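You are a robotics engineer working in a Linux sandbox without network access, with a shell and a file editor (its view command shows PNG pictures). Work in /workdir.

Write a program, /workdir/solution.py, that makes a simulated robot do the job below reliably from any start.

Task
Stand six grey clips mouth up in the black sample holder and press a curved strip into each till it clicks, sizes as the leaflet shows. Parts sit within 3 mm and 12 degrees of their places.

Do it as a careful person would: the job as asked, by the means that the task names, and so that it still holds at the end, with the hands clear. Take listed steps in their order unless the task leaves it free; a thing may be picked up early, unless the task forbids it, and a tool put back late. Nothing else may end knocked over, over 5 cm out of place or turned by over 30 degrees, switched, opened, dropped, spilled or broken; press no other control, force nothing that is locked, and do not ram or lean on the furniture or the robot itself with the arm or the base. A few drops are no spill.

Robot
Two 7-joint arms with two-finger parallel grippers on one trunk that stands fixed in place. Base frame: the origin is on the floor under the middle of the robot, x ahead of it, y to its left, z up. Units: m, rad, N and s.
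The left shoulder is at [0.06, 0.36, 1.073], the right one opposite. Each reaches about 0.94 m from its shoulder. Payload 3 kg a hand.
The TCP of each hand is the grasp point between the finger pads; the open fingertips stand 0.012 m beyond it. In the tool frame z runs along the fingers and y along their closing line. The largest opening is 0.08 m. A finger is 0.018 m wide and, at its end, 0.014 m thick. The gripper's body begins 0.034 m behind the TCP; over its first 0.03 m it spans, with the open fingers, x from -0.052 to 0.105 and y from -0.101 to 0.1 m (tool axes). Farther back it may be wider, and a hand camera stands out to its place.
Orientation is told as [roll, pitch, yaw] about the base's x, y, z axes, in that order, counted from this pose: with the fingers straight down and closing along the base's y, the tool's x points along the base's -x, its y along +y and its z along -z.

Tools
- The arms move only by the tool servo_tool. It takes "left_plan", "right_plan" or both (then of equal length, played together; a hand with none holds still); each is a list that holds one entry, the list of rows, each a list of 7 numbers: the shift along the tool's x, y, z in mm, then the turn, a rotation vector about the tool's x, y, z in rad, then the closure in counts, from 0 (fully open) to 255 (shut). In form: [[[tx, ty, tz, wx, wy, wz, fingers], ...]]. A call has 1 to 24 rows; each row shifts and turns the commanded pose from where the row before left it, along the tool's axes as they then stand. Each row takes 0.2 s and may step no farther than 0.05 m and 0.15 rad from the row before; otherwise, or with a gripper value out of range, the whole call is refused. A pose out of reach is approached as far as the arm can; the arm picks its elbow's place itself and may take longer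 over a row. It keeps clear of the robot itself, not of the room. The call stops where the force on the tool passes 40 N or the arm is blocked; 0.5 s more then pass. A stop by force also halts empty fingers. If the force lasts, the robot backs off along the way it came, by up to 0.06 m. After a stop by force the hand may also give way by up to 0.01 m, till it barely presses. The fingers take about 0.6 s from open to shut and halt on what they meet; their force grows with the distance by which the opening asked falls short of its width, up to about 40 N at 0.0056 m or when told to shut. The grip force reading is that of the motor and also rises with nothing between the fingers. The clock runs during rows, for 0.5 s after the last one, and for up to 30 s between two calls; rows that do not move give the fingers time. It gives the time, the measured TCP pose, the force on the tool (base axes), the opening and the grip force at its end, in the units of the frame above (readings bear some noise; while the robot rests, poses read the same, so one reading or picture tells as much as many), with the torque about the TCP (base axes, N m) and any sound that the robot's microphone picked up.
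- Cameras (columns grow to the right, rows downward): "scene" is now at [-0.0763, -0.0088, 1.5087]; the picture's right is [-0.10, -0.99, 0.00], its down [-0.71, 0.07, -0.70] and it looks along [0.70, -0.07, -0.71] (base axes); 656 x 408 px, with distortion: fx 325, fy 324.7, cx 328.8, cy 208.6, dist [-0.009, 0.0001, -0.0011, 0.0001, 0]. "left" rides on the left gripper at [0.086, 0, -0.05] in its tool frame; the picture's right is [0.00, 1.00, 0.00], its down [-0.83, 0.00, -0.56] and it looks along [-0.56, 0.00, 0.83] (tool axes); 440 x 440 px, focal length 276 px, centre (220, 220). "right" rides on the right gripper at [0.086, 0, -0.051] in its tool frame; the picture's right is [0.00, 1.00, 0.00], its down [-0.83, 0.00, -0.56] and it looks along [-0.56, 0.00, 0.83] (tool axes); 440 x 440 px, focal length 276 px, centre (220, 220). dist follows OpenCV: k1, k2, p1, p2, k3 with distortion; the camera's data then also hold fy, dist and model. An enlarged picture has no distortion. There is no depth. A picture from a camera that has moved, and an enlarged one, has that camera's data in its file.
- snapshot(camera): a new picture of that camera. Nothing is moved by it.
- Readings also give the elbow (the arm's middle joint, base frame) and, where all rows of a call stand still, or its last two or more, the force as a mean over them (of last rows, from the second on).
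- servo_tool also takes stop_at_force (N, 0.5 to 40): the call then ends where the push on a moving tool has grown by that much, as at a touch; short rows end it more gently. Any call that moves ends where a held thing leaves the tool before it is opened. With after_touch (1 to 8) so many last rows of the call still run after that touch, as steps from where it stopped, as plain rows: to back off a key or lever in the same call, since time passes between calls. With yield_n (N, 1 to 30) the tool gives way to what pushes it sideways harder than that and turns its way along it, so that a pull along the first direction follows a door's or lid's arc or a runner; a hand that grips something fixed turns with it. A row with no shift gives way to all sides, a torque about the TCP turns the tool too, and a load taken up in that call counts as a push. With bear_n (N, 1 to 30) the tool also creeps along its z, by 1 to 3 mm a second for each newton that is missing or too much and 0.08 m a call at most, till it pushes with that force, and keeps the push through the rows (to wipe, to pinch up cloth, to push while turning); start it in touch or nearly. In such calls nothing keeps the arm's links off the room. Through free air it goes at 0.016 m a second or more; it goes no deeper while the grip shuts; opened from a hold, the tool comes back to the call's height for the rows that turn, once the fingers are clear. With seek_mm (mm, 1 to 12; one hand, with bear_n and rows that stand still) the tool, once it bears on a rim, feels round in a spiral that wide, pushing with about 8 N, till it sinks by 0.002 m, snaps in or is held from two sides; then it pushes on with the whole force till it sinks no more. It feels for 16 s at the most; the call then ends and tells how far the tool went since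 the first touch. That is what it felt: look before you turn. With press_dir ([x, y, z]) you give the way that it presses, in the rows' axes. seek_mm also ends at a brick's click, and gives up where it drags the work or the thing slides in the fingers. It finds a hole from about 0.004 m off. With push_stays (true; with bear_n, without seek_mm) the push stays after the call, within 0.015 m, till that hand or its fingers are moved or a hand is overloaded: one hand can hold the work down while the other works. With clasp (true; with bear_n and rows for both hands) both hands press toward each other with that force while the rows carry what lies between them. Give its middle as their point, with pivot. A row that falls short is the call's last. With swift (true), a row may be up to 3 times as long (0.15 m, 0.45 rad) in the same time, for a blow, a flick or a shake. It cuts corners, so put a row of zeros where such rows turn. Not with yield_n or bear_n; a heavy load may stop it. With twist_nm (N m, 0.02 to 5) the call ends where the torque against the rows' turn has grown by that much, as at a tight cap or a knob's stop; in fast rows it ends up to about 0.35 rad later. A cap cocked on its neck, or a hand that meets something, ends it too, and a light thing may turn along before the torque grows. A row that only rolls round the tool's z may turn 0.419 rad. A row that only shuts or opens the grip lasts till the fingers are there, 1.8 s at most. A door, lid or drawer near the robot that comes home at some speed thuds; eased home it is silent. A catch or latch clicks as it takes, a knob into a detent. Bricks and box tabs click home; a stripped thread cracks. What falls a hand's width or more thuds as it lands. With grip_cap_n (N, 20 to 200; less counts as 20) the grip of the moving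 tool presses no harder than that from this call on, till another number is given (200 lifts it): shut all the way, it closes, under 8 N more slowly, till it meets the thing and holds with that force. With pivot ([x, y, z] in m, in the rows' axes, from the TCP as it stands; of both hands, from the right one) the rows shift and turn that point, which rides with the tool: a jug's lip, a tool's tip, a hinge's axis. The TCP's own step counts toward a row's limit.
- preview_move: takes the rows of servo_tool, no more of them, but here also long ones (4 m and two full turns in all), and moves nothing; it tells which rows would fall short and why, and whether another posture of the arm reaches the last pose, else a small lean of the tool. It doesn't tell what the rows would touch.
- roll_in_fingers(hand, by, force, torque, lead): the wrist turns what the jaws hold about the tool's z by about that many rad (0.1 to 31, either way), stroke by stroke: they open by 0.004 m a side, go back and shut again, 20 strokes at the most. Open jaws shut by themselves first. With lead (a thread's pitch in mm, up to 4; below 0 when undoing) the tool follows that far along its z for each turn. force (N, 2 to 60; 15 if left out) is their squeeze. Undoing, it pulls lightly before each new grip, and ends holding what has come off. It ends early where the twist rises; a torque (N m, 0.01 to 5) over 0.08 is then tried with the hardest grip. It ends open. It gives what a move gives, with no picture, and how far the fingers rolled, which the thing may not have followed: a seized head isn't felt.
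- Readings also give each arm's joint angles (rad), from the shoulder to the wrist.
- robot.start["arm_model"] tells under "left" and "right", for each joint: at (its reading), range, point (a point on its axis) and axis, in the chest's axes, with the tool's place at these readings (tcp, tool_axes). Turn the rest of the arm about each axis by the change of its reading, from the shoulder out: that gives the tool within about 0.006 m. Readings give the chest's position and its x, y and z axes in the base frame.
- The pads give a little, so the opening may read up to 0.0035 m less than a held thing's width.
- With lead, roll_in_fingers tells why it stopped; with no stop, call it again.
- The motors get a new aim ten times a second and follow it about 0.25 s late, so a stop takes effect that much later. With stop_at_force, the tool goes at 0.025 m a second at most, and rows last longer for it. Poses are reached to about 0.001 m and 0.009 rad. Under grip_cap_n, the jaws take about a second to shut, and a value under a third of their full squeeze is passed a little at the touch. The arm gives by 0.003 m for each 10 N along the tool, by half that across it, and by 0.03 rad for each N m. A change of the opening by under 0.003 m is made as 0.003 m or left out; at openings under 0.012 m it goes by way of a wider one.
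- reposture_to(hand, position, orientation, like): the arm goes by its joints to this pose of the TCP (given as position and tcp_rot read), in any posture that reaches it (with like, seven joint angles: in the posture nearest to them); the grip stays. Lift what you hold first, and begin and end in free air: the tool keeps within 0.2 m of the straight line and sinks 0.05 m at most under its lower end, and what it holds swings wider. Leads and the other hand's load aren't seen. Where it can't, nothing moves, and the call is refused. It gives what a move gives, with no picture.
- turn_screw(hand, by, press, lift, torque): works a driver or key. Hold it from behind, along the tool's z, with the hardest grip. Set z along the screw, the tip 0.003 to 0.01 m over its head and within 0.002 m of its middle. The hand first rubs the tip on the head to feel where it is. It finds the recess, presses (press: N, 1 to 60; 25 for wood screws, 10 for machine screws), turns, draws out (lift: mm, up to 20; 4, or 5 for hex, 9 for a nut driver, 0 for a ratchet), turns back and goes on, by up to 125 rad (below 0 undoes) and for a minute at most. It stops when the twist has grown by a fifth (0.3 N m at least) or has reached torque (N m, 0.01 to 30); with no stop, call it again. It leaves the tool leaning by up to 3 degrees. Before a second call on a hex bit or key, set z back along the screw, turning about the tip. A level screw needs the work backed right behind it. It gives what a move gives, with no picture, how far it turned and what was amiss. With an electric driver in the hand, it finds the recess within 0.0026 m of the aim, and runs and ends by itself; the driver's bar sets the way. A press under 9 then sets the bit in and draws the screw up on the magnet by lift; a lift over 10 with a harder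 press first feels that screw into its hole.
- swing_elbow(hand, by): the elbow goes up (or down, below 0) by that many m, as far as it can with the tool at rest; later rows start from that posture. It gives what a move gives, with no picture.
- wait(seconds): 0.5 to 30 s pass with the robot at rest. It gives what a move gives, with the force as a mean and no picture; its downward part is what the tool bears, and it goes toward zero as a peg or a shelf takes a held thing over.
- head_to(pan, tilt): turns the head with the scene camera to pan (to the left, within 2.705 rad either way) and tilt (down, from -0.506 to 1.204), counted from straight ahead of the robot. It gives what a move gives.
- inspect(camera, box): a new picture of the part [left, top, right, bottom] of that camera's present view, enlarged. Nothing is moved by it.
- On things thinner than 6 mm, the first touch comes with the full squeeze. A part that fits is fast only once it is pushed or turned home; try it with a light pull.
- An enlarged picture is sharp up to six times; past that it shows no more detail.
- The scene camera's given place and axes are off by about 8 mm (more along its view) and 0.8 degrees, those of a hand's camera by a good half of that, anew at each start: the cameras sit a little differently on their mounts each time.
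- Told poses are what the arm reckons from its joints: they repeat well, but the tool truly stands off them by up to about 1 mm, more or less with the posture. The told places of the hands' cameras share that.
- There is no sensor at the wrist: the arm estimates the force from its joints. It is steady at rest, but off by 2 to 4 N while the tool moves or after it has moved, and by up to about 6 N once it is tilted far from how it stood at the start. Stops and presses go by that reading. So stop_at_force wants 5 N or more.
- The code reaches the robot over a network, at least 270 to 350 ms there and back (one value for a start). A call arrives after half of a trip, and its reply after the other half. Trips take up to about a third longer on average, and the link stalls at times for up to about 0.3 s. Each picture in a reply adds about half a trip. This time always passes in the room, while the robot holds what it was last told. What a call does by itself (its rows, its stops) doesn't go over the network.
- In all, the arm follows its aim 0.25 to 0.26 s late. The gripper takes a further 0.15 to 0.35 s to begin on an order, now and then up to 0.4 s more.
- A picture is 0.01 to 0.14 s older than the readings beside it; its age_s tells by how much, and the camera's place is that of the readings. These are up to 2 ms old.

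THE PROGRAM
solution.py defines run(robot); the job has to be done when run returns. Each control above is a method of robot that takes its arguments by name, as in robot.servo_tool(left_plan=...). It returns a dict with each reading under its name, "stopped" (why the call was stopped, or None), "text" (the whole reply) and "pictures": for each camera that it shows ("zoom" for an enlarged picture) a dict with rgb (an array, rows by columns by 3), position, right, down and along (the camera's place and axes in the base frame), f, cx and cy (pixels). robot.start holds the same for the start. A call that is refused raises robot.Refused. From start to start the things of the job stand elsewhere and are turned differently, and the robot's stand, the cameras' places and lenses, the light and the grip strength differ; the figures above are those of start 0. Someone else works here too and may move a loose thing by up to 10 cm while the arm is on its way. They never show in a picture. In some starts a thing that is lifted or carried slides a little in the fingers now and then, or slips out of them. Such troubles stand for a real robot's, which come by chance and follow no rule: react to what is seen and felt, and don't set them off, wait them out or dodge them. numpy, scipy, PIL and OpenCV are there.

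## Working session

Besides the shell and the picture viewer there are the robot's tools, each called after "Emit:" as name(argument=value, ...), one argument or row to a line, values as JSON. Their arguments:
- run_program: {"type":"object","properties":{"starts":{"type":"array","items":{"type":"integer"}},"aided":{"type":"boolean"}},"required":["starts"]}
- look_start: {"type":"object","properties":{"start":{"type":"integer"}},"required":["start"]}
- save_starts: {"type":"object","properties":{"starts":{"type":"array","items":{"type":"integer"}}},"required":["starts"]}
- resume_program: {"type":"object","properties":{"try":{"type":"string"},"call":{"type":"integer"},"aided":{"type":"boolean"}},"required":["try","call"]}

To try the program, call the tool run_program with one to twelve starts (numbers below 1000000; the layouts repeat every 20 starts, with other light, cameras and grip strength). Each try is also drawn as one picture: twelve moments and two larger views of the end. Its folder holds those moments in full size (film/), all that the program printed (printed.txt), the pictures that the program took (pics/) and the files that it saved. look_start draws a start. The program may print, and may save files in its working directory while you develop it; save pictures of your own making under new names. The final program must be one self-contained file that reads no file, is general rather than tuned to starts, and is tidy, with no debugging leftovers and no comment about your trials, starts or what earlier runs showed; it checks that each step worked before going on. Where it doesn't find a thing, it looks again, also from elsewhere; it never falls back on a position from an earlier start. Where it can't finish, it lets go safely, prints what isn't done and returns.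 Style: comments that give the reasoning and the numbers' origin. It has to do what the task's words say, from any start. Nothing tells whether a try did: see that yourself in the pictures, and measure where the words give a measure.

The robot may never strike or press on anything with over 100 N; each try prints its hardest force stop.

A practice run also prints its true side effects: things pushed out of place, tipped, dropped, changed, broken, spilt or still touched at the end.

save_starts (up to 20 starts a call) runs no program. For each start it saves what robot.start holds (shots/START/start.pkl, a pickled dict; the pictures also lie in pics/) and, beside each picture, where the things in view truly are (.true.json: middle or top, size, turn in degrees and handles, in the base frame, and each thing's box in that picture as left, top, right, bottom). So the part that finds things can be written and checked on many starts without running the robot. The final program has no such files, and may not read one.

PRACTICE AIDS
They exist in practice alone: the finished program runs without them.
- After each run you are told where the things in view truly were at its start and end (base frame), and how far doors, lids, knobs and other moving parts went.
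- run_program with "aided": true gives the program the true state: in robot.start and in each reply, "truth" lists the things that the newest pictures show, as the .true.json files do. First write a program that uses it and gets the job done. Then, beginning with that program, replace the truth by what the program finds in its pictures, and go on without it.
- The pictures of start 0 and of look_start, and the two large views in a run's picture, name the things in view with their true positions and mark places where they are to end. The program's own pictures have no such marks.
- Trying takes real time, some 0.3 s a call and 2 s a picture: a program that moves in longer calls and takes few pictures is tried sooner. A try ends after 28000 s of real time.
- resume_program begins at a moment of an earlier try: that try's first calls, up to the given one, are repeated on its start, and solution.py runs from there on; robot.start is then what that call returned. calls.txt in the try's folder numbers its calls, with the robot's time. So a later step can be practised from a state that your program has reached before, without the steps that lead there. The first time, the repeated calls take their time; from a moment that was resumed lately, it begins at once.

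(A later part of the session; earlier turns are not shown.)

```bash
cd /workdir; cat src/b_shapes.py src/e_bench.py
```

```text
# ---------------------------------------------------------------------------
# The things' shapes, measured in enlarged pictures from several sides
# ---------------------------------------------------------------------------

# A way to grip a part: the closing line, the width, points (one per square mm) that the pads can press on,
# how far up from the fingertips the hold must reach, and the squeeze. A strip is pushed home by the pads' friction,
# so that takes the full squeeze; from end to end it would spring out under more than the gripper's least.
Pinch = collections.namedtuple('Pinch', 'line width touch depth squeeze', defaults=[2.0, 40])

CLIP_LEAN = 10  # a clip has 1 mm of play in its socket, so a strip's weight can tilt it this far


class Shape:
    """Points and tangents along a thing's edges, and the solid that it fills."""

    def __init__(self, points, tangents, solid=NOTHING):
        self.points, self.tangents, self.solid, self.hull = points, tangents, solid, solid
        self.middle = (points.min(0) + points.max(0)) / 2
        self.radius = np.linalg.norm(points - self.middle, axis=1).max()

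    def edges(self, eye):
        seen = in_sight(self.points, eye, self.solid)
        return self.points[seen], self.tangents[seen]


def along_lines(lines, spacing):
    """Points and tangents along the (start, end) lines."""
    points, tangents = [], []
    for start, end in np.array(lines, float):
        count = max(1, int(np.linalg.norm(end - start) / spacing))
        points.append(start + np.outer((np.arange(count) + 0.5) / count, end - start))
        tangents.append(np.tile(unit(end - start), (count, 1)))
    return np.vstack(points), np.vstack(tangents)


def box_edges(spacing, *spans):
    """Points, tangents and solid of boxes put together. An edge has one or three quarters round it filled."""
    solid, signs = boxes(*spans), list(itertools.product((-1, 1), repeat=2))
    lines = []
    for box, axis, (a, b) in itertools.product(solid, range(3), signs):
        half, second, third = np.roll(box[1:], axis, axis=0)
        lines.append(box[0] + a * second + b * third + [-half, half])
    points, tangents = along_lines(lines, spacing)
    filled = sum(inside(points + 0.07 * (a * np.roll(tangents, 1, 1) + b * np.roll(tangents, 2, 1)), solid)
                 for a, b in signs)
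    return points[filled % 2 == 1], tangents[filled % 2 == 1], solid


def mirrored(*spans):
    return [span for x0, x1, *rest in spans for span in ((x0, x1, *rest), (-x1, -x0, *rest))]


class ClipShape(Shape):
    """The origin is under the foot, x runs along the clip, z up to its mouth; the slotted face looks to -y.

    Clips and strips both have:
      pinches     the ways to grip it; the first is the one to fit it with
      grip_point  where the pads sit for that
      free_foot   how much must stay bare under the fingers: the socket's or the clip's height, and a gap
      twist       how far it may turn between the pads
      rests       (quarter turns still needed, side up) for each way in which it can lie
      fall        how far it may be let fall onto a rest
      doubles     the moves after which it looks nearly the same: turned over, or slid along its arc
    """

    name, size = 'clip', np.array([14.4, 4.4, 13.9])
    grip_point, free_foot, twist, fall = np.array([0, 0, 13.5]), 7.3, 20, 0.0
    rests = [(0, UP), *[(1, side * axis) for axis in np.eye(3)[:2] for side in (-1, 1)], (2, -UP)]

    def __init__(self):
        super().__init__(*box_edges(
            0.5,
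            *mirrored((5.87, 7.2, -2.2, 2.2, 0, 13.9),           # end posts
                      (3.85, 4.6, -1.72, 1.72, 0.55, 13.35),     # guides of the strip
                      (4.6, 5.87, -1.63, 1.63, 0.17, 1.43),      # bridges between them
                      (4.6, 5.87, -1.63, 1.63, 12.47, 13.73),
                      (2.17, 3.85, -1.72, -0.95, 1.94, 11.96)),  # outer ribs
            (-1.23, 1.23, -1.72, -0.95, 1.94, 11.96),            # middle rib
            (-3.85, 3.85, -1.72, -0.95, 11.96, 13.22),           # bars over and under the slots
            (-3.85, 3.85, -1.72, -0.95, 0.68, 1.94),
            (-3.85, 3.85, -0.95, 1.72, 0.68, 1.46),              # floor
            (-3.85, 3.85, 0.95, 1.72, 4.7, 9.77)))               # band across the back
        self.hull = boxes((-7.2, 7.2, -2.2, 2.2, 0, 13.9))
        self.doubles = [turned(turned(pose(), self.middle, (0, quarters, 0)), self.middle, (0, 0, half))
                        for quarters in range(0, 360, 90) for half in (0, 180)][1:]
        cells = np.mgrid[-6.5:7, -1.5:2, 0.45:13.9].reshape(3, -1).T
        self.pinches = [Pinch(-axis, width, np.unique(cells + np.outer((self.middle - cells) @ axis, axis), axis=0))
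                        for axis, width in zip(np.eye(3), self.size)]


class StripShape(Shape):
    """A straight foot and an arc. The origin is at the foot's end, z runs up it, the arc bends to +x.

    Lying with its arch up, it can be gripped for fitting at once. Lying on its arch, the pads reach below it
    once it is turned, so it has to fall the last bit.
    """

    WIDTH, THICKNESS, STRAIGHT, BEVEL = 7.4, 1.2, 12.0, 0.3
    grip_point, free_foot, twist, fall = np.array([2.2, 0, 22.0]), 15.8, 0, 10.0

    def __init__(self, name, bend_radius, sweep):
        self.name, self.bend_radius = name, bend_radius
        self.length = self.STRAIGHT + bend_radius * np.radians(sweep)
        middle, tangent, normal = self.profile((np.arange(8) + 0.5) / 8 * self.length)
        side = np.array([0.0, 1.0, 0.0])
        across = np.tile(side * self.WIDTH / 2, (8, 1))
        super().__init__(np.vstack([middle + across, middle - across]), np.vstack([tangent, tangent]),
                         np.stack([middle, normal * self.THICKNESS / 2, across, tangent * self.length / 16], 1))
        line = self.profile(np.linspace(0, self.length, int(2 * self.length)))[0]
        chord, bulge = line[-1], np.cross(unit(line[-1]), side)
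        # By its edges; or, once it has fallen on an edge, from end to end or by its faces. There the arc spans
        # the flat pad (9 mm to each side), and the height of that span adds to the width.
        spine, bow = np.outer(np.linspace(-3.6, 3.6, 24), side), 9 ** 2 / (2 * bend_radius)
        points, _, normals = self.profile(np.arange(self.STRAIGHT + 3, self.length, 7))
        self.pinches = [Pinch(side, self.WIDTH, line),
                        Pinch(unit(chord), np.linalg.norm(chord) + 0.8, chord / 2 + spine, 4.0, 20),
                        Pinch(np.array([1.0, 0, 0]), self.THICKNESS, np.mgrid[0:1, -3:4, 0.5:12].reshape(3, -1).T),
                        *[Pinch(normal, self.THICKNESS + bow, point - normal * bow / 2 + spine, 4.0)
                          for point, normal in zip(points, normals)]]
        self.rests = [(0, bulge), (1, side), (1, -side), (2, -bulge)]
        centre = np.array([bend_radius, 0, self.STRAIGHT])
        self.doubles = [turned(turned(pose(), chord / 2, half * bulge), centre, (0, slide, 0))
                        for half in (0, 180) for slide in range(-24, 25, 12)]
        # The room under it, once it is fitted and perhaps leans over with its clip.
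        pieces = np.vstack([corners(placed(pose(rotation=turn(y=lean)), self.solid)) for lean in (0, CLIP_LEAN)])
        self.eaves = boxes(*[(low[0], high[0], low[1], high[1], -10, low[2] + self.THICKNESS)
                             for low, high in zip(pieces.min(1), pieces.max(1))])

    def profile(self, lengths):
        """The middle line's points, tangents and outward normals at lengths from the foot."""
        bend = np.maximum(lengths - self.STRAIGHT, 0) / self.bend_radius
        sin, cos, zero = np.sin(bend), np.cos(bend), np.zeros_like(bend)
        rise = np.minimum(lengths, self.STRAIGHT) + self.bend_radius * sin
        return np.c_[self.bend_radius * (1 - cos), zero, rise], np.c_[sin, zero, cos], np.c_[-cos, zero, sin]

    def edges(self, eye):
        """The outline from the eye: the outermost corners of each cross section and of both ends."""
        half_width, half_thick, across = self.WIDTH / 2, self.THICKNESS / 2, np.array([0.0, 1.0, 0.0])
        middle, tangent, normal = self.profile(np.arange(0.6, self.length - 0.5, 0.5))
        corners = np.array([(a * (half_width - cut), b * (half_thick - self.BEVEL + cut))
                            for a in (-1, 1) for b in (-1, 1) for cut in (0, self.BEVEL)])
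        section = corners[None, :, :1] * across + corners[None, :, 1:] * normal[:, None]
        sideways = np.einsum('ijk,ik->ij', section, np.cross(tangent, eye - middle))
        rows = np.arange(len(middle))
        points = [middle + section[rows, pick(sideways, axis=1)] for pick in (np.argmin, np.argmax)]
        tangents = [tangent, tangent]
        for end, way, face, outward in zip(*self.profile(np.array([0, self.length])), (-1, 1)):
            side = -np.sign((eye - end) @ face) * np.sign((eye - end) @ way * outward)
            points.append(end + side * half_thick * face + np.outer(np.linspace(-2.8, 2.8, 16), across))
            tangents.append(np.tile(across, (16, 1)))
        return np.vstack(points), np.vstack(tangents)


CLIP = ClipShape()
STRIPS = [StripShape('short strip', 22.5, 66), StripShape('medium strip', 27.7, 80),
          StripShape('long strip', 33.8, 98)]
SHAPES = [CLIP, *STRIPS]

# Holder and racks: the origin is on top of the plate amid the row of six, y runs along the row.
# The holder has a tab at each end, and its hull takes in the screw heads on them.
ROW = 90.0 - 36.0 * np.arange(6)
HOLDER_HEIGHT, RACK_HEIGHT, SOCKET_HEIGHT = 8.0, 6.0, 5.8
SOCKETS = [(-5.6, 5.6, y - 10.6, y + 10.6, 0, SOCKET_HEIGHT) for y in ROW]
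SOCKET = Shape(*box_edges(0.7, (-5.6, 5.6, -10.6, 10.6, 0, SOCKET_HEIGHT)))
HOLDER = Shape(*box_edges(2.0, (-25.5, 19.5, -116, 116, -HOLDER_HEIGHT, 0), *SOCKETS,
                          (-12, 12, 116, 139, -HOLDER_HEIGHT, -4), (-12, 12, -139, -116, -HOLDER_HEIGHT, -4)))
HOLDER.hull = np.vstack([HOLDER.solid, boxes((-4.7, 4.7, 124, 134, -4, 0), (-4.7, 4.7, -134, -124, -4, 0))])
CLIP_RACK = Shape(*box_edges(2.0, (-12, 12, -108, 108, -RACK_HEIGHT, 0), *SOCKETS))
STRIP_RACK = Shape(*box_edges(2.0, (-14, 14, -108.5, 108.5, -RACK_HEIGHT, 0),
                              *[(-4, 4, y - 7.3, y + 7.3, 0, 7) for y in ROW]))


def resting(shape, up, spot):
    """The frame of a part that rests on the spot with this side up."""
    rotation = Rotation.align_vectors([UP], [up])[0].as_matrix()
    middle = rotation @ shape.middle
    return pose(spot - [middle[0], middle[1], (corners(shape.hull) @ up).min()], rotation)


# ---------------------------------------------------------------------------
# The bench: where the mat, the holder and the racks are
# ---------------------------------------------------------------------------

USUAL_TABLE_HEIGHT = 750.0        # only to aim the first look; the holder's size then gives the true height
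MAT_BORDER = 45.0                 # from the blue mat to the table's edge
STRIP_SEAT = 1.0                  # height of a strip's end in its clip after the click
LEVEL = [3, 3, 3, 0.02, 0.02, 2]  # the spread of a thing that stands flat on the table


class Part:
    """A clip or a strip and where it is."""

    def __init__(self, shape, frame, slot=None):
        self.shape, self.frame = shape, frame
        self.slot = slot    # the frame in the rack that a strip comes from
        self.socket = None  # where it has been fitted

    @property
    def middle(self):
        return apply(self.frame, self.shape.middle)

    @property
    def solid(self):
        return placed(self.frame, self.shape.hull)

    @property
    def bottom(self):
        return corners(self.solid)[..., 2].min()

    @property
    def rest(self):
        """The nearest of its shape's rests."""
        return max(self.shape.rests, key=lambda rest: self.frame[2, :3] @ rest[1])


def solid_of(parts):
    return np.vstack([NOTHING, *[part.solid for part in parts]])


class Bench:
    """The fixed things, and the loose parts that are known. limits are the table's corners in the holder's frame."""

    def __init__(self, holder, clip_rack, strip_rack, limits):
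        self.holder, self.strip_rack, self.limits = holder, strip_rack, limits
        self.parts = []
        self.height, self.yaw = holder[2, 3] - HOLDER_HEIGHT, heading(holder[:3, 0])
        self.fixtures = np.vstack([placed(holder, HOLDER.hull), placed(clip_rack, CLIP_RACK.hull),
                                   placed(strip_rack, STRIP_RACK.hull)])
        (front, right), (back, left), top = *limits, -HOLDER_HEIGHT
        # The leaflet leans back by 30 degrees. The table on the left bears flat things. The one on the right is
        # 80 mm higher, with an ink pad at its edge and a lamp and bins farther off, which count as a wall.
        # The top lies 1 mm low to let the pads work close to it.
        leaflet = placed(pose([back - 3, 0, top], turn(y=30)), boxes((0, 100, -900, 900, 0, 400)))
        self.side_table = placed(holder, boxes((front - 600, front + 80, right - 600, right - 10, top - 60, top + 95)))
        self.room = np.vstack([self.side_table, placed(holder, np.vstack([leaflet, boxes(
            (front, back + 300, right, left, top - 60, top - 1),
            (front - 250, back, left + 5, left + 40, top - 60, top - 1),
            (front - 250, back, left + 40, left + 600, top - 60, top + 12),
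            (front - 250, back, right - 400, right - 100, top - 60, top + 300))]))])

    def things(self, without=()):
        return np.vstack([self.fixtures, solid_of(part for part in self.parts if part not in without)])

    def eaves(self):
        """The room under the fitted strips. What rises from there would pull them out of the holder."""
        return np.vstack([NOTHING, *[placed(self.goal(part.shape, part.socket), part.shape.eaves)
                                     for part in self.fitted_strips()]])

    def obstacles(self, without=()):
        return np.vstack([self.room, self.things(without), self.eaves()])

    def forearm_gap(self, tool):
        return clearance(placed(tool, FOREARM), self.side_table)

    def spot(self, x, y):
        """The point on the table at these coordinates of the holder."""
        return apply(self.holder, [x, y, -HOLDER_HEIGHT])

    def covers(self, points, margin):
        local = apply(inverse(self.holder), points)[..., :2]
        return ((local > self.limits[0] + margin) & (local < self.limits[1] - margin)).all(-1)

    def socket(self, index):
        return self.holder @ pose([0, ROW[index], 0])

    def goal(self, shape, index):
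        """Where the leaflet wants a part: the clip's slots face the labels and the strip bends away from them."""
        return self.socket(index) @ (pose(rotation=turn(z=-90)) if shape is CLIP else pose(STRIP_SEAT * UP))

    def fitted(self, index, clip):
        """The clip, or else the strip, that has been fitted at this socket."""
        return next((part for part in self.parts if part.socket == index and (part.shape is CLIP) == clip), None)

    def fitted_strips(self):
        return [part for part in self.parts if part.shape is not CLIP and part.socket is not None]

    def loose(self, shape):
        return [part for part in self.parts if part.shape is shape and part.socket is None]


def blue(picture):
    """The mat's hue is about 97 of 180; the margins allow for the cameras' colour casts."""
    hsv = cv2.cvtColor(picture.rgb.astype(np.uint8), cv2.COLOR_RGB2HSV)
    return opened(cv2.inRange(hsv, (85, 70, 50), (110, 255, 255)), 3)


def mat_pixels(picture):
    return next(iter(blobs(blue(picture))), np.zeros((0, 2), int))


def mat_middle(picture):
    """The middle of the blue mat (470 by 275 mm, perhaps half hidden), or None."""
    points = picture.on_plane(mat_pixels(picture), USUAL_TABLE_HEIGHT)
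    if len(points) > 300:
        low, high = np.percentile(points, (1, 99), axis=0)
        if 200 < np.linalg.norm(high - low) < 700:
            return (low + high) / 2
    return None


def bars(picture, mask, height):
    """Frames on the mask's patches that are about as large as the holder (232 by 45 mm), x pointing away."""
    for pixels in blobs(mask)[:6]:
        points = picture.on_plane(pixels, height)
        _, axes = np.linalg.eigh(np.cov(points[:, :2].T) if len(points) > 200 else np.eye(2))
        low, high = np.percentile(points[:, :2] @ axes, (1, 99), axis=0)
        if 170 < (high - low)[1] < 280 and (high - low)[0] < 75:
            away = axes[:, 0] * np.sign(axes[0, 0])
            yield pose([*axes @ (low + high) / 2, height], turn(z=heading(away)))


def locate_bar(shape, frame, picture, rises=(0,)):
    """Fit the holder or a rack, moving it along the line of sight to try other heights."""
    guesses = [slid(frame, frame[:3, 3], picture.eye, rise) @ pose(rotation=turn(z=yaw))
               for rise in rises for yaw in range(-3, 4)]
    spread = [3, 3, 3 if len(rises) > 1 else 0.01, *LEVEL[3:]]
    return locate(shape, guesses, [picture], 15, spread, tries=3, shrink=1)


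def find_rack(shape, picture, holder, nearest, farthest):
    """A rack lies along the holder, between these values of its x. On the blue mat its white is the reddest band."""
    band = np.mgrid[-10:11:2, -100:101:4, 0:1].transpose(1, 2, 3, 0)[:, :, 0]
    frames = [holder @ pose([x, 0, RACK_HEIGHT - HOLDER_HEIGHT]) for x in np.linspace(nearest, farthest, 40)]
    reddest = max(frames, key=lambda frame: picture.sample(picture.project(apply(frame, band)))[..., 0].mean())
    quality, frame = locate_bar(shape, reddest, picture)
    if quality < GLIMPSED:
        raise Setback('a white rack is not found')
    return frame


def refine_holder(arm, overview, holder):
    """Fit the holder from close by, and tilt the camera about the fingertips till the far view agrees."""
    far_tool, pictures = arm.tool, []
    for y, yaw in ((65, 0), (-65, 30)):
        point = apply(holder, [0, y, 0])
        arm.go(arm.aimed_at(point, 190, heading(holder[:3, 0]) + yaw, 15))
        pictures.append(arm.close_up(point, 75))
    close = holder
    for _ in range(3):
        quality, close = locate(HOLDER, [close], pictures, 12, LEVEL)
        holder = fit(HOLDER, holder, [overview], LEVEL)
        axis = np.cross(*[unit(frame[:3, 3] - far_tool[:3, 3]) for frame in (holder, close)])
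        tilt = far_tool @ pose(rotation=turn(*np.degrees(axis) @ far_tool[:3, :3])) @ inverse(far_tool)
        arm.mount, holder = difference(overview.told, tilt @ overview.frame), tilt @ holder
        for picture in (overview, *pictures):
            picture.frame = nudged(picture.told, arm.mount)
    if quality < SEEN:
        raise Setback('the holder is not recognised from close by')
    return pose(close[:3, 3], turn(z=heading(close[:3, 0])))


def read_bench(arm):
    """Make out the bench from a hand that looks down on the whole mat."""
    picture = arm.enlarge((0, 0, 440, 440))
    mat = mat_pixels(picture)
    if len(mat) < 5000:
        raise Setback('the mat is not in view')
    on_mat = cv2.fillConvexPoly(np.zeros(picture.rgb.shape[:2], np.uint8), cv2.convexHull(mat), 1) > 0
    green = picture.rgb[..., 1]
    black = green < 0.5 * np.median(green[mat[:, 1], mat[:, 0]])  # the holder reads a third of the mat
    found = [locate_bar(HOLDER, frame, picture, range(-48, 49, 8))
             for frame in bars(picture, on_mat & black, USUAL_TABLE_HEIGHT)]
    if not found:
        raise Setback('the black holder is not found')
    holder = refine_holder(arm, picture, max(found, key=lambda result: result[0])[1])
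    table = holder[2, 3] - HOLDER_HEIGHT
    local = apply(inverse(holder), picture.on_plane(np.argwhere(on_mat & blue(picture))[:, ::-1], table))[:, :2]
    limits = np.percentile(local, (0.3, 99.7), axis=0) + [[-MAT_BORDER], [MAT_BORDER]]
    limits[1, 0] = np.percentile(local[abs(local[:, 1]) < 100, 0], 99.7)  # the leaflet stands on the mat
    # A rack stands between the holder and the mat's edge: the empty one in front, that of the strips behind.
    clip_rack = find_rack(CLIP_RACK, picture, holder, -45, limits[0, 0] + MAT_BORDER + 12)
    strip_rack = find_rack(STRIP_RACK, picture, holder, 45, limits[1, 0] - 20)
    return Bench(holder, clip_rack, strip_rack, limits)


def find_bench(robot, arm):
    """Find the mat with the head, then the rest with the hand; look from elsewhere if that fails."""
    trouble = 'the blue mat is not found'
    for attempt, pan in enumerate((None, 0.0, -0.6, 0.6, -0.3)):
        if pan is not None:
            robot.head_to(pan=pan, tilt=0.8)
        middle = mat_middle(Picture(robot.snapshot(camera='scene')['pictures']['scene']))
        if middle is None:
            continue
        try:
            # From 430 mm the whole mat is in view; aiming 40 mm behind its middle keeps the fingers out of it.
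            arm.go(arm.aimed_at(middle + [40, 0, 0], 430 + 15 * attempt, 0, 10 + 3 * attempt))
            arm.calibrate_camera()
            return read_bench(arm)
        except Setback as setback:
            trouble = str(setback)
            arm.go(np.r_[arm.aim[:2], max(arm.aim[2], middle[2] + 280), 0, 0, 0])
    raise Setback(trouble)
```

```bash
cd /workdir; cat src/g_survey.py src/h_plan.py
```

```text
# ---------------------------------------------------------------------------
# Finding the parts
# ---------------------------------------------------------------------------

RACK_LEAN = 3.0  # degrees that a strip leans in its slot, the way it bends


def grey_patches(bench, pictures):
    """Points where the pictures show the parts' bluish grey, the largest patches first.

    In log(green / red) the parts lie about 0.05 above the holder and racks, the mat 0.45 above, its border
    0.45 below. Thin seams between those colours are too narrow to count. The holder's flanks mirror the mat
    in the parts' tint, but are darker than its top.
    """
    holder, top = placed(bench.holder, HOLDER.solid), placed(bench.holder, boxes((-23, 17, -114, 114, -0.1, 0)))
    logs = [np.log(cv2.GaussianBlur(picture.rgb, (0, 0), 1.5) + 4) for picture in pictures]
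    colours = [np.dstack([log[..., 0], log[..., 1] - log[..., 0]]) for log in logs]
    black = np.median(np.vstack([colour[picture.covered_by(top)] for colour, picture in zip(colours, pictures)]), 0)
    patches = []
    for picture, colour in zip(pictures, colours):
        light, tint = (colour - black).transpose(2, 0, 1)
        points = picture.on_plane(np.indices(tint.shape)[::-1].transpose(1, 2, 0), bench.height + 5)
        pixel_size = np.linalg.norm(points[len(points) // 2, -1] - points[len(points) // 2, 0]) / tint.shape[1]
        least = np.where(picture.covered_by(grown(bench.fixtures, 1.5)), 0.022, -0.2)
        flank = picture.covered_by(grown(holder, 1.5)) & ~picture.covered_by(top) & (light < 0.1)
        known = np.vstack([grown(solid_of(bench.parts), 2.5), grown(picture.blockers, 2)])
        mask = (tint > least) & (tint < 0.3) & bench.covers(points, 8) & ~flank & ~picture.covered_by(known)
        for blob in blobs(opened(mask, 2 * int(1.3 / pixel_size) + 1)):
            if (area := len(blob) * pixel_size ** 2) > 14:  # a quarter of a clip's smallest side
                patches.append((area, points[blob[:, 1], blob[:, 0]].mean(0)))
    return [point for _, point in sorted(patches, key=lambda patch: -patch[0])]


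def settled(bench, part):
    """Take the fit's noise (up to 4 degrees and 3 mm) out of a part's pose: it rests on the table or the holder."""
    up = part.frame[:3, :3] @ part.rest[1]
    if up[2] > np.cos(np.radians(4)):
        part.frame = turned(part.frame, part.shape.middle, np.degrees(np.cross(up, UP)) @ part.frame[:3, :3])
    for height in (bench.height, bench.height + HOLDER_HEIGHT):
        if -3.5 < part.bottom - height < 2.5:
            part.frame = raised(part.frame, height - part.bottom)
    return part


def plausible(bench, match):
    """Whether enough of a part is seen, in a place where it can be.

    In two close pictures even a short strip gathers twice the evidence asked here. A part rests on something between
    the table and the sockets' tops, and a clip that stands in a socket still has over half of its edges outside.
    """
    part = Part(match.shape, match.frame)
    return (match.evidence > 45 and match.support > FOUND
            and -3 < part.bottom - bench.height < 25 and clearance(part.solid, bench.obstacles()) < 5
            and inside(apply(match.frame, match.shape.points), bench.things()).mean() < 0.6)


def match_parts(bench, shapes, pictures, spot, leaning):
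    """Try the shapes at the spot in steps of 15 degrees, on their rests or leaning in any way.

    Then the best match's doubles are tried, for as long as that gains more than a fit's scatter.
    """
    heights, angles = np.linspace(-1, 1, 180), np.arange(180) * np.pi * (3 - np.sqrt(5))  # an even net on a ball
    net = np.c_[np.sqrt(1 - heights ** 2)[:, None] * np.c_[np.cos(angles), np.sin(angles)], heights]
    matches = []
    for shape in shapes:
        poses = [resting(shape, up, np.zeros(3)) for up in (net if leaning else [up for _, up in shape.rests])]
        guesses = [pose(spot, turn(z=yaw)) @ each for yaw in range(0, 360, 15) for each in poses]
        found = recognise(shape, guesses, pictures, 11 + 0.4 * shape.radius, slack=8, tries=16 if leaning else 8)
        beaten = -np.inf
        while (best := max(found, key=lambda match: match.evidence)).evidence > beaten + 5:
            beaten, guesses = best.evidence, [best.frame @ double for double in shape.doubles]
            found += recognise(shape, guesses, pictures, 0.4 * shape.radius, slack=8, tries=len(guesses))
        matches += found
    return [match for match in matches if plausible(bench, match)]


def examine(worker, point, shapes):
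    """Look at a point from more and more sides till one part in one pose clearly fits best. Gives it, or None.

    A clip's sides differ by a few ribs only, which are worth an evidence of about 30.
    """
    bench, pictures, part = worker.bench, [], None
    on_fixture = inside(point[None], grown(bench.fixtures, 6))[0]
    spot = np.r_[point[:2], bench.height + HOLDER_HEIGHT * on_fixture]
    reach = max(shape.radius for shape in shapes)
    for yaw in (0, 70, -50, 130, 35):
        if not worker.view(spot + 5 * UP, yaw):
            continue
        pictures.append(worker.arm.close_up(spot + 5 * UP, 1.3 * reach + 12, bench.things()))
        pictures[-1].known = grown(solid_of(bench.parts), 1.5)  # or a neighbour with more edges would be found again
        if len(pictures) < 2:
            continue
        matches = match_parts(bench, shapes, pictures, spot, leaning=False)
        if not any(match.support > SURE for match in matches):
            matches += match_parts(bench, shapes, pictures, spot, leaning=True)
        if not matches:
            if len(pictures) > 2:
                return None
            continue
        best = max(matches, key=lambda match: match.evidence)
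        part = settled(bench, Part(best.shape, best.frame))
        spot = np.r_[part.middle[:2], part.bottom]
        rivals = [match for match in matches
                  if match.shape is not best.shape or angle_between(match.frame, best.frame) > 30]
        if best.support > SURE and all(match.evidence < best.evidence - 30 for match in rivals):
            break
    return part


def read_row(worker, row, feet, slack, yaws=(0, -35)):
    """Which strip, if any, stands at each of these frames along the rack or the holder, seen from two sides.

    One that has toppled can pass for another size, but then its foot is found farther off than the 4 mm of error.
    """
    bench, views = worker.bench, []
    blockers = bench.things([part for part in bench.parts if part.shape is not CLIP])
    for yaw in yaws:
        worker.travel(worker.arm.aimed_at(apply(row, [15, 0, 25]), 260, bench.yaw + yaw, 0))
        views.append([worker.arm.close_up(apply(foot, [14, 0, 24]), 38, blockers) for foot in feet])
    matches = [max((match for shape in STRIPS for match in recognise(shape, [foot], pictures, 5, slack)),
                   key=lambda match: match.evidence) for foot, pictures in zip(feet, zip(*views))]
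    return [match.shape if match.support > FOUND and distance_between(match.frame, foot) < 8 else None
            for match, foot in zip(matches, feet)]


def read_rack(worker):
    """Tell the size of the strip in each slot of the rack that isn't known."""
    bench = worker.bench
    slots = [bench.strip_rack @ pose([0, y, 0], turn(y=RACK_LEAN)) for y in ROW]
    slots = [slot for slot in slots if all(distance_between(part.frame, slot) > 8 for part in bench.parts)]
    for slot, shape in zip(slots, read_row(worker, bench.strip_rack, slots, slack=2)):
        if shape in missing(bench, STRIPS):
            bench.parts.append(Part(shape, slot, slot))


def missing(bench, shapes):
    """Those of the shapes of which not all parts are known."""
    counts = collections.Counter(part.shape for part in bench.parts)
    return [shape for shape in shapes if counts[shape] < (6 if shape is CLIP else 2)]


def survey(worker):
    """Find the parts that are not yet known, looking from up to three places.

    The table is taken in eight enlarged tiles. The largest grey patches are examined first, so once three of them
    have held nothing, another place is a better hope than the smaller ones.
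    """
    bench, arm = worker.bench, worker.arm
    (front, right), (back, left) = bench.limits
    if missing(bench, STRIPS):
        read_rack(worker)
    for side, yaw in ((0, 0), (50, -25), (-50, 25)):
        if not missing(bench, SHAPES):
            return
        middle = bench.spot((front + back) / 2 + 40, (left + right) / 2 + side)
        if not worker.get_to(arm.aimed_at(middle, 410, bench.yaw + yaw, 15)):
            continue
        tiles = [arm.close_up(bench.spot(x, y), 95)
                 for x in (front + 70, back - 70) for y in np.linspace(right + 75, left - 75, 4)]
        points, count = grey_patches(bench, tiles), len(bench.parts)
        for kind in ([CLIP], STRIPS):
            duds = []
            for point in points:
                if not missing(bench, kind) or len(duds) == 3:
                    break
                just_found = inside(point[None], grown(solid_of(bench.parts[count:]), 9))[0]
                if just_found or any(np.linalg.norm(point - dud) < 9 for dud in duds):
                    continue
                part = examine(worker, point, missing(bench, kind))
                if part and all(np.linalg.norm(part.middle - other.middle) > 4 for other in bench.parts):
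                    bench.parts.append(part)
                else:
                    duds.append(point)


# ---------------------------------------------------------------------------
# Choosing grips and places
# ---------------------------------------------------------------------------

# A part is tipped by a quarter turn about the closing line: gripped with the camera 44 degrees up, it is
# set down with the camera 46 degrees down. The camera then hangs below the fingertips, beyond the table's edge.
TIPPING_PITCH = -46
OFF_TABLE = 0.8  # how far the fingertips stay over the table: a lying clip is only 4.4 mm high
NUDGE = 14.0     # how far a part is pushed out of a corner: a finger's thickness
MOST_LEAN = 48   # degrees from the vertical at which the hand's connector meets the table
PAD_CORNERS = np.array([(-9, 0, 9), (-6, 0, 12), (6, 0, 12), (9, 0, 9)])  # 18 mm wide, with chamfers of 3 mm
PAD_SHIFTS = np.array([(x, 0, z) for x in np.arange(-12, 12.1, 1.0) for z in np.arange(-12, 12.1, 0.75)])


def grips_for(part, up, pinch, side, pitch, free_foot, anchor=None):
    """(cost, grip) for the pads' possible places on the part, if the tool is to have this pitch once up points up.

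    A grip needs 12 square mm on each pad. It is the cheaper the more contact it has, the nearer it is to the
    anchor and the more upright the hand is.
    """
    across = side * pinch.line
    rotation = np.column_stack([np.cross(across, up), across, up]) @ turn(y=pitch) @ FINGERS_DOWN
    rises = part.frame[2, :3] @ rotation
    if abs(across @ up) > 0.1 or abs(rises[1]) > 0.4 or -rises[2] < np.cos(np.radians(MOST_LEAN)):
        return []
    origins = (pinch.touch.mean(0) if anchor is None else anchor) + (PAD_SHIFTS - [0, 0, 6]) @ rotation.T
    x, _, z = ((pinch.touch - origins[:, None]) @ rotation).transpose(2, 0, 1)
    on_pad = (abs(x) < 9) & (z > -5) & (z < 12) & (abs(x) + z < 18)
    contact = on_pad.sum(1) * (on_pad & (z < 12 - pinch.depth)).any(1)
    pads, body = origins[:, None] + PAD_CORNERS @ rotation.T, corners(part.shape.hull)
    bare_now, bare_then = ((pads @ way).min(1) - (body @ way).min() for way in (part.frame[2, :3], up))
    costs = 0.3 * np.linalg.norm(PAD_SHIFTS, axis=1) + 200 / np.maximum(contact, 1) + 0.08 * abs(pitch)
    return [(costs[index] + 6 * pinch.depth, Grip(pinch, pose(origins[index], rotation)))
            for index in np.nonzero((contact >= 12) & (bare_now >= 1) & (bare_then >= free_foot))[0]]


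def fitting_grips(part):
    """Grips with which the part can go straight to its goal, the camera facing it as the leaflet does."""
    shape = part.shape
    return [option for pitch in (0, -8, 8, -16, 16, -24, 24)
            for option in grips_for(part, UP, shape.pinches[0], 1, pitch, shape.free_foot, shape.grip_point)]


def tipping_grips(part):
    """(side up, grips) for each rest that is one tip nearer to the goal."""
    return [(up, [option for pinch in part.shape.pinches for side in (1, -1)
                  for option in grips_for(part, up, pinch, side, TIPPING_PITCH, OFF_TABLE - part.shape.fall)])
            for tips, up in part.shape.rests if tips == part.rest[0] - 1]


def carrying_grips(part):
    return [option for pinch in part.shape.pinches for side in (1, -1) for pitch in (0, -15, 15, 30)
            for option in grips_for(part, part.rest[1], pinch, side, pitch, OFF_TABLE)]


def onward_grips(part):
    return fitting_grips(part) or [option for _, options in tipping_grips(part) for option in options]


def strokes(part, angle):
    """(cost, start, end) of pushes with this heading. Low ones through the middle with an upright hand are best.

    The shut fingertips are 18 by 29 mm. They start 4 mm short of the first point of the part in their track.
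    A track that misses the middle mostly spins the part.
    """
    way, side, _ = turn(z=angle).T
    points = apply(part.frame, part.shape.points) - part.middle
    for across, offset in itertools.product(range(0, 360, 90), range(-30, 31, 3)):
        length, width = (14.5, 9) if across % 180 else (9, 14.5)
        if len(met := points[abs(points @ side - offset) < width - 2]):
            tip = part.middle + offset * side + ((met @ way).min() - length - 4) * way
            yaw = MIDDLE_YAW + wrapped(angle + across - MIDDLE_YAW)
            for rise, pitch in itertools.product((2.5, 5, 7.5), (0, 12, 24, 36)):
                pads = apply(tool_frame([0, 0, 0, yaw, pitch, 0]), PAD_CORNERS)
                start = np.r_[(tip - pads.mean(0))[:2], part.bottom + rise - pads[:, 2].min(), yaw, pitch, 0]
                cost = 0.2 * abs(offset) + 2 * max(abs(offset) - width, 0) + 0.3 * rise + 0.1 * pitch + 0.01 * abs(yaw)
                yield cost, start, start + np.r_[(4 + NUDGE) * way, 0, 0, 0]


class Planner:
    """Finds the next move of a part: to its goal, onto another side, or to where there is room for either."""

    def __init__(self, arm, bench):
        self.arm, self.bench = arm, bench

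    def reaches(self, *tools):
        stances = [stance_of(tool) for tool in tools]
        over = self.bench.height + 130
        return min(map(self.bench.forearm_gap, tools)) > LEAST_GAP and self.arm.reaches(
            [waypoint for stance in stances for waypoint in (at_height(stance, over), stance, at_height(stance, over))])

    def free_grips(self, part, options, slack, goal=None):
        """The grips that have room at the part and at its goal and that the arm reaches, cheapest first."""
        obstacles, unreachable = self.bench.obstacles([part]), []
        queue = [(cost, index, False) for index, (cost, _) in enumerate(options)]
        heapq.heapify(queue)
        while queue:
            cost, index, judged = heapq.heappop(queue)
            grip = options[index][1]
            frames = [part.frame] if goal is None else [part.frame, goal]
            if not judged:
                gap = min(room_for(frame, grip, obstacles, slack * (frame is part.frame)) for frame in frames)
                if gap > LEAST_GAP:
                    heapq.heappush(queue, (cost + 3 * (2.5 - gap), index, True))
            elif not any(np.allclose(grip.tool[:3, :3], rotation) for rotation in unreachable):
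                unreachable.append(grip.tool[:3, :3])  # one grip of each direction is enough
                if self.reaches(*[frame @ grip.tool for frame in frames]):
                    yield grip

    def place_for(self, part, grip, up, next_grips=None):
        """A free place to rest the part with this side up, with room for the best of the next_grips of it there.

        Places near the part, a bounce (90 mm) from the table's open edges and with little turning of the wrist are
        preferred. They keep 40 mm from the edges and a finger's thickness from other things. Where the arm doesn't
        reach, the neighbours are passed over too.
        """
        bench, shape = self.bench, part.shape
        obstacles, things = bench.obstacles([part]), bench.things([part])
        model = Part(shape, resting(shape, up, np.zeros(3)))
        fall = max(OFF_TABLE - apply(model.frame @ grip.tool, PAD_CORNERS)[:, 2].min(), 0)
        grips = [Grip(grip.pinch, pose(fall * up) @ grip.tool)]
        if next_grips:
            grips += [each for _, each in sorted(next_grips(model), key=lambda option: option[0])[:1]]
        yaws = [stance_of(model.frame @ each.tool)[3] for each in grips]
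        low, high = bench.limits + [[40], [-40]]
        options = []
        for x, y, yaw in itertools.product(*map(np.arange, low, high, (25, 25)), range(-90, 181, 30)):
            spot, angle = bench.spot(x, y), bench.yaw + yaw - yaws[0]
            swing = abs(yaw) + abs(wrapped(yaws[-1] + angle))
            brink = max(90 - min([x, y] - bench.limits[0]), 0)
            options.append((np.linalg.norm(spot - part.middle) + 1.5 * swing + 2 * brink, x, y, angle))
        refusals = []
        for _, x, y, angle in sorted(options):
            place = pose(bench.spot(x, y), turn(z=angle)) @ model.frame
            if (clearance(placed(place, shape.hull), things, 13) < 12
                    or any(room_for(place, each, obstacles, slack=4) < 1.5 for each in grips)
                    or any(old == angle and np.hypot(x - old_x, y - old_y) < 70 for old_x, old_y, old in refusals)):
                continue
            if self.reaches(*[place @ each.tool for each in grips]):
                return place
            refusals.append((x, y, angle))
        return None

    def nudge_for(self, part):
        """Two stances between which the shut fingertips push the part to where it is easier to grip; or None."""
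        bench, options = self.bench, []
        obstacles, grips = bench.obstacles([part]), [grip for _, grip in carrying_grips(part)[::12]]
        for angle in range(0, 360, 30):
            moved = pose(NUDGE * turn(z=angle)[:, 0]) @ part.frame
            solid = placed(raised(moved, 1), part.shape.hull)
            if bench.covers(apply(moved, part.shape.middle), 30) and clearance(solid, bench.things([part])) > -1:
                room = np.mean([max(room_for(moved, grip, obstacles), -6) for grip in grips] or [0])
                room += clearance(solid, bench.eaves(), LEAST_GAP)
                options += [(cost - 10 * room, start, end) for cost, start, end in strokes(part, angle)]
        for _, start, end in sorted(options, key=lambda option: option[0]):
            way = [at_height(start, start[2] + HOVER), start, end, at_height(end, end[2] + HOVER)]
            first, last = (placed(tool_frame(stance), hand_solid(0)) for stance in (start, end))
            if (clearance(first, part.solid) > LEAST_GAP and clearance(last, part.solid) < -2
                    and all(clearance(placed(tool_frame(stance), hand_solid(0)), obstacles) > LEAST_GAP
                            for stance in subdivided(way, 8, 1)) and self.reaches(tool_frame(start))):
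                return start, end
        return None

    def next_move(self, part, goal, slack):
        """(grip, place), where the place may be the goal; or None. slack is extra room round the fingers."""
        if clearance(part.solid, self.bench.eaves()) < LEAST_GAP:
            return None
        for grip in self.free_grips(part, fitting_grips(part), slack, goal):
            return grip, goal
        tips = [(*tip, then) for then in (onward_grips, carrying_grips, None) for tip in tipping_grips(part)]
        for up, options, next_grips in [*tips, (part.rest[1], carrying_grips(part), onward_grips)]:
            for grip in itertools.islice(self.free_grips(part, options, slack), 4):
                if (place := self.place_for(part, grip, up, next_grips)) is not None:
                    return grip, place
        return None
```

```bash
cd /workdir; cat src/i_job.py; sed -n 140,170p src/a_geometry.py
```

```text
# ---------------------------------------------------------------------------
# The job
# ---------------------------------------------------------------------------

# The leaflet's order: all clips from left to right, then two short, two medium and two long strips.
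STEPS = [(CLIP, index) for index in range(6)] + [(STRIPS[index // 2], index) for index in range(6)]
MOST_PUSH = 38.0                    # N; the arm stops itself at 40
MOST_MOVES, MOST_FAILURES = 36, 15  # for one step; a part that has fallen badly takes four moves, and may fall again


def mouth_down(picture, frame):
    """Whether the clip at this frame is the other way up. While a clip lies flat, its two ends look alike."""
    as_known, turned_over = (evidence(edge_hits(CLIP, fit(CLIP, each, [picture], np.ones(6), (3, 2, 2)), [picture]))
                             for each in (frame, turned(frame, CLIP.middle, (0, 180, 0))))
    return turned_over > as_known


class Job:
    def __init__(self, robot):
        self.robot, self.arm = robot, Arm(robot, 'right')
        self.bench = self.worker = self.planner = None
        self.unsure = True  # whether there may be parts that are not known

    def prepare(self):
        idle = Arm(self.robot, 'left')
        idle.go(np.array([400, 420, max(idle.aim[2], 1050), 0, 0, 0]))  # before its own shoulder, out of the way
        self.bench = find_bench(self.robot, self.arm)
        self.worker, self.planner = Worker(self.arm, self.bench), Planner(self.arm, self.bench)

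    def look_at(self, index, height, radius, subjects):
        """A close picture over a socket. It is tied to the socket, which takes out the arm's and camera's errors."""
        socket = self.bench.socket(index)
        picture = self.arm.close_up(apply(socket, height * UP), radius, self.bench.things(subjects))
        blockers = picture.blockers
        picture.blockers = np.vstack([self.arm.fingers, solid_of(self.bench.parts)])
        picture = tied(picture, SOCKET, socket)
        if support(edge_hits(SOCKET, socket, [picture])) < SEEN:
            raise Setback('the socket is not to be seen')
        picture.blockers = blockers
        return picture

    def feel_foot(self, index):
        """Stand the held part on the holder before or behind the socket, to learn how far it reaches below the hand."""
        bench, worker, part = self.bench, self.worker, self.worker.part
        places = [pose(bench.holder[:3, 0] * x) @ bench.goal(part.shape, index) for x in (-16, 14)]
        place = max(places, key=lambda place: min(worker.gap([stance_of(raised(place, 4) @ worker.grip.tool)]), 1))
        worker.travel(stance_of(raised(place, 12) @ worker.grip.tool))
        if worker.lower(22) > 21:
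            raise Setback(f'the {part.shape.name} is not felt in the fingers')
        self.arm.shift(-1.5 * UP)  # the stop has backed off a little
        part.frame = worker.held_frame
        worker.note_held(raised(part.frame, bench.holder[2, 3] - part.bottom))

    def hover(self, index, target, subjects):
        """Bring the held part over its socket and see how it truly sits in the fingers. Gives the picture.

        A picture leaves open where along the line of sight the part is; the height found by touch settles that.
        Between the pads it can only have slid or twisted about the closing line. If it has by much, it is not
        where the picture shows it well, so the whole is done again.
        """
        worker, part = self.worker, self.worker.part
        line, twist = worker.grip.pinch.line, part.shape.twist
        for _ in range(3):
            self.feel_foot(index)
            worker.travel(stance_of(target @ worker.grip.tool))
            part.frame = worker.held_frame
            bottom = part.bottom
            picture = self.look_at(index, bottom - self.bench.holder[2, 3], 21, [part, *subjects])
            guesses = [pose(x * self.bench.holder[:3, 0]) @ turned(part.frame, worker.grip.tool[:3, 3], angle * line)
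                       for x in range(-6, 7, 3) for angle in range(-twist, twist + 1, 5)]
            spread = np.r_[np.full(3, 2.0), 0.4 * (1 - abs(line)) + (0.01 + twist / 5) * abs(line)]
            quality, part.frame = locate(part.shape, guesses, [picture], 4, spread, tries=6)
            if quality < GLIMPSED:
                raise Setback(f'the {part.shape.name} is not seen in the fingers')
            worker.note_held(slid(part.frame, part.frame[:3, 3], picture.eye, bottom - part.bottom))
            if abs(difference(target, part.frame)).max() < 5:
                break
        return picture

    def seen_fitted(self, part, index, picture):
        """Whether the picture shows the part at its goal, within about the task's limits. Notes where exactly it is."""
        goal = self.bench.goal(part.shape, index)
        quality, frame = locate(part.shape, [goal], [picture], 3, [1, 1, 1, 3, 3, 3])
        part.frame = slid(frame, apply(frame, part.shape.middle), picture.eye, goal[2, 3] - frame[2, 3])
        error = abs(difference(goal, frame))
        return quality > SEEN and error[:3].max() < 3.5 and error[3:].max() < CLIP_LEAN

    def leave_fitted(self, index):
        """Let go of the part at its goal. Tells whether it is seen to stay there."""
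        part = self.worker.part
        part.frame = self.bench.goal(part.shape, index)
        self.worker.release(25)
        picture = self.look_at(index, min(part.shape.middle[2], 16), min(part.shape.radius + 9, 30), [part])
        return self.seen_fitted(part, index, picture)

    def review(self):
        """Check that the fitted strips stand in their places. One not seen from any side is lost with its clip."""
        bench = self.bench
        doubtful = bench.fitted_strips()
        for yaws in ((0, -35), (15, 45)):
            if doubtful:
                shapes = read_row(self.worker, bench.holder, [part.frame for part in doubtful], 4, yaws)
                doubtful = [part for part, shape in zip(doubtful, shapes) if shape is not part.shape]
        bench.parts = [part for part in bench.parts if part.socket not in [strip.socket for strip in doubtful]]

    def stand_clip(self, index):
        """Measure the held clip against its socket and stand it in there."""
        worker, clip, goal = self.worker, self.worker.part, self.bench.goal(CLIP, index)
        for _ in range(4):
            if mouth_down(self.hover(index, raised(goal, SOCKET_HEIGHT + 4), []), clip.frame):
                raise Setback('the clip is held mouth down')
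            tool = raised(goal, SOCKET_HEIGHT + 2) @ worker.grip.tool
            self.arm.go(stance_of(tool))
            worker.align(tool, inverse(worker.grip.tool)[:3, 3], np.array([0.55, 0.55, 1.2]))
            if worker.sink(goal, 3):
                if not self.leave_fitted(index):
                    raise Setback('the clip does not stand as it should')
                clip.socket = index
                return
        raise Setback('the clip does not go into its socket')

    def enter_clip(self, mouth, roll):
        """Thread the held strip into the mouth (a frame). Tells whether it got down to the catch.

        The slot is only 0.3 mm wider than the strip, less than the arm's scatter. So the strip is rolled, one
        corner dips in and slides up to its guide, and then the other drops in. The clip's slotted face is 4 mm
        taller than the band across its back. The strip is laid against that face, which leads it past the band.
        The steps are (towards the band, along the slot, over the mouth, roll); the catch is 10 mm down.
        """
        worker, arm = self.worker, self.arm

        def tool(x, y, z, angle=0):
            return mouth @ pose([x, y * np.sign(roll), z], turn(x=angle)) @ worker.grip.tool

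        def feel(*steps):
            arm.follow([stance_of(tool(*step)) + trim for step in steps], step=1.5, stop_at_force=TOUCH + 2)
            return mouth[2, 3] - worker.held_frame[2, 3]

        start = tool(0.3, 1, 3, roll)
        arm.go(stance_of(start), step=4)
        worker.align(start, inverse(worker.grip.tool)[:3, 3], np.array([0.55, 0.55, 1]))
        trim = arm.aim - stance_of(start)
        if all(feel((0.3, before, -1.5, roll), (0.3, after, -1.5, roll), (0.3, after, -3.5, roll)) < 1.5
               for before, after in ((1, -1.5), (-1.5, -2.5))):
            return False
        feel((0.3, 0, -3.5), (-1, 0, -3.5))
        if feel((-1, 0, -8)) < 6 and feel((-2, 0, -3.5), (-2, 0, -8)) < 6:
            return False
        return feel((-0.3, 0, -8), (-0.3, 0, -18)) > 9.9

    def press_home(self):
        """Push harder step by step till the click is heard.

        The arm gives sideways under the push, by up to 4 mm. Each step takes that back, to keep the push straight.
        """
        arm, start = self.arm, self.arm.tool[:2, 3]
        for _ in range(16):
            if arm.heard_snap or arm.force[2] > MOST_PUSH or arm.shift([*(start - arm.tool[:2, 3]), -2], step=1.2):
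                break
        return arm.heard_snap

    def press_strip(self, index):
        """Thread the held strip into its clip and press it home. If need be, shift it or lead with the other corner."""
        bench, worker = self.bench, self.worker
        strip, clip, socket = worker.part, bench.fitted(index, clip=True), bench.socket(index)
        for roll, offset in ((7, 0), (7, 0.5), (-7, 0), (-7, -0.5)):
            # From 9 mm over the clip, the strip's end is seen clear of the holder's back edge.
            picture = self.hover(index, raised(socket, CLIP.size[2] + 9), [clip])
            picture.blockers = np.vstack([picture.blockers, strip.solid])
            if not self.seen_fitted(clip, index, picture):
                bench.parts.remove(clip)
                raise Setback('the clip is no longer in its socket')
            mouth = pose(apply(clip.frame, [0, offset, CLIP.size[2]]), socket[:3, :3])
            if self.enter_clip(mouth, roll) and self.press_home():
                strip.socket = index  # it has clicked, so pulling at it again would lift the clip out
                if not self.leave_fitted(index) or not self.undone():
                    self.review()
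                return
            worker.check_load()
            self.arm.follow([at_height(self.arm.aim, self.arm.tool[2, 3] + 16)], step=3)
        raise Setback('the strip does not click into its clip')

    def choose(self, shape, goal, failures):
        """(part, grip, place) of the next move. Parts in the way of the row go first, lying ones last.

        After repeated failures the fingers get more room, where that can be had. If no part can be gripped,
        one is pushed out of its corner, and all are looked for anew.
        """
        bench = self.bench
        row = placed(bench.holder, boxes((-16, 16, -120, 120, 4, 40)))
        parts = sorted(bench.loose(shape), key=lambda part: (part.rest[0], np.linalg.norm(part.middle - goal[:3, 3])))
        parts = [part for part in parts if clearance(part.solid, row) < 0] or parts
        for slack, part in itertools.product(sorted({1.5 * min(failures, 3), 0}, reverse=True), parts):
            if move := self.planner.next_move(part, goal, slack):
                return part, *move
        stances = next(filter(None, map(self.planner.nudge_for, parts)), None)
        bench.parts = [part for part in bench.parts if part not in parts]
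        if stances:
            self.worker.nudge(*stances)
        raise Setback(f'no {shape.name} is found that the hand can take')

    def advance(self, shape, index, failures):
        """Move one part a step towards this socket."""
        bench, worker, goal = self.bench, self.worker, self.bench.goal(shape, index)
        if self.unsure or not bench.loose(shape):
            survey(worker)
            self.unsure = False
        part, grip, place = self.choose(shape, goal, failures)
        try:
            worker.pick(part, grip)
            if place is not goal:
                worker.put(place)
                if shape is not CLIP:  # it may have bounced, and its ends are best told apart on the bare mat
                    bench.parts.remove(part)
                    self.unsure = True
            elif shape is CLIP:
                self.stand_clip(index)
            else:
                self.press_strip(index)
        except (Setback, self.robot.Refused):
            self.let_go()
            if part.socket is None:
                bench.parts.remove(part)
            raise

    def let_go(self):
        """Free the hand. What it holds goes back to its slot or to a free place; failing that, straight down."""
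        worker, arm, part = self.worker, self.arm, self.worker.part
        arm.follow([at_height(arm.aim, arm.tool[2, 3] + 15)], step=5)
        if worker.loaded and part.slot is not None:
            with contextlib.suppress(Setback, self.robot.Refused):
                worker.put_back()
        if worker.loaded:
            part.frame = worker.held_frame
            with contextlib.suppress(Setback, self.robot.Refused):
                if (place := self.planner.place_for(part, worker.grip, part.rest[1])) is not None:
                    worker.put(place)
        if worker.loaded:
            worker.lower(arm.tool[2, 3] - self.bench.height)
            worker.release()
        worker.part = worker.grip = None
        arm.set_opening(30)

    def undone(self):
        return [(shape, index) for shape, index in STEPS
                if self.bench is None or not self.bench.fitted(index, shape is CLIP)]

    def work(self):
        moves, failures = collections.Counter(), collections.Counter()
        while self.undone() and moves[step := self.undone()[0]] < MOST_MOVES:
            moves[step] += 1
            try:
                self.advance(*step, failures[step])
            except (Setback, self.robot.Refused):
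                failures[step] += 1
                self.unsure = True
                if failures[step] > MOST_FAILURES:
                    raise

    def withdraw(self):
        if self.bench:
            self.arm.follow([at_height(self.arm.aim, max(self.arm.aim[2], self.bench.height + 220))])


def run(robot):
    job = Job(robot)
    try:
        job.prepare()
        job.work()
    except (Setback, robot.Refused) as trouble:
        print('Stopped:', trouble)
    job.withdraw()
    for shape, index in job.undone():
        print(f'Not done: the {shape.name} at place {index + 1} from the left.')


def inside(points, solid):
    return (abs(box_coordinates(points, solid)) < 1).all(0).any(0)


def in_sight(points, eye, solid):
    """Which points are seen from the eye past the solid (the slab test). Grazing it by 0.03 mm hides nothing."""
    start = box_coordinates(points, solid).astype(np.float32)
    slowness = 1 / (box_coordinates(eye[None], solid).astype(np.float32) - start + np.float32(1e-9))
    centre, half = -start * slowness, abs(slowness)
    crossed = np.minimum((centre + half).min(0), 1) - np.maximum((centre - half).max(0), 0)
    return crossed.max(0, initial=0) * np.linalg.norm(eye - points, axis=1) < 0.03


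def clearance(one, other, enough=12.0):
    """The least gap between two solids, up to enough, by their separating axes; it errs on the low side."""
    apart = abs(one[:, None, 0] - other[:, 0]) - abs(one[:, None, 1:]).sum(2) - abs(other[:, 1:]).sum(1)
    near, close = np.nonzero(apart.max(2) < enough)
    a, b = one[near], other[close]
    crossed = np.cross(a[:, 1:, None], b[:, None, 1:]).reshape(-1, 9, 3)
    axes = unit(np.concatenate([a[:, 1:], b[:, 1:], crossed], axis=1))
    spans = abs(np.concatenate([a[:, :1] - b[:, :1], a[:, 1:], b[:, 1:]], axis=1) @ axes.transpose(0, 2, 1))
    return (spans[:, 0] - spans[:, 1:].sum(1)).max(1).min(initial=enough)
```

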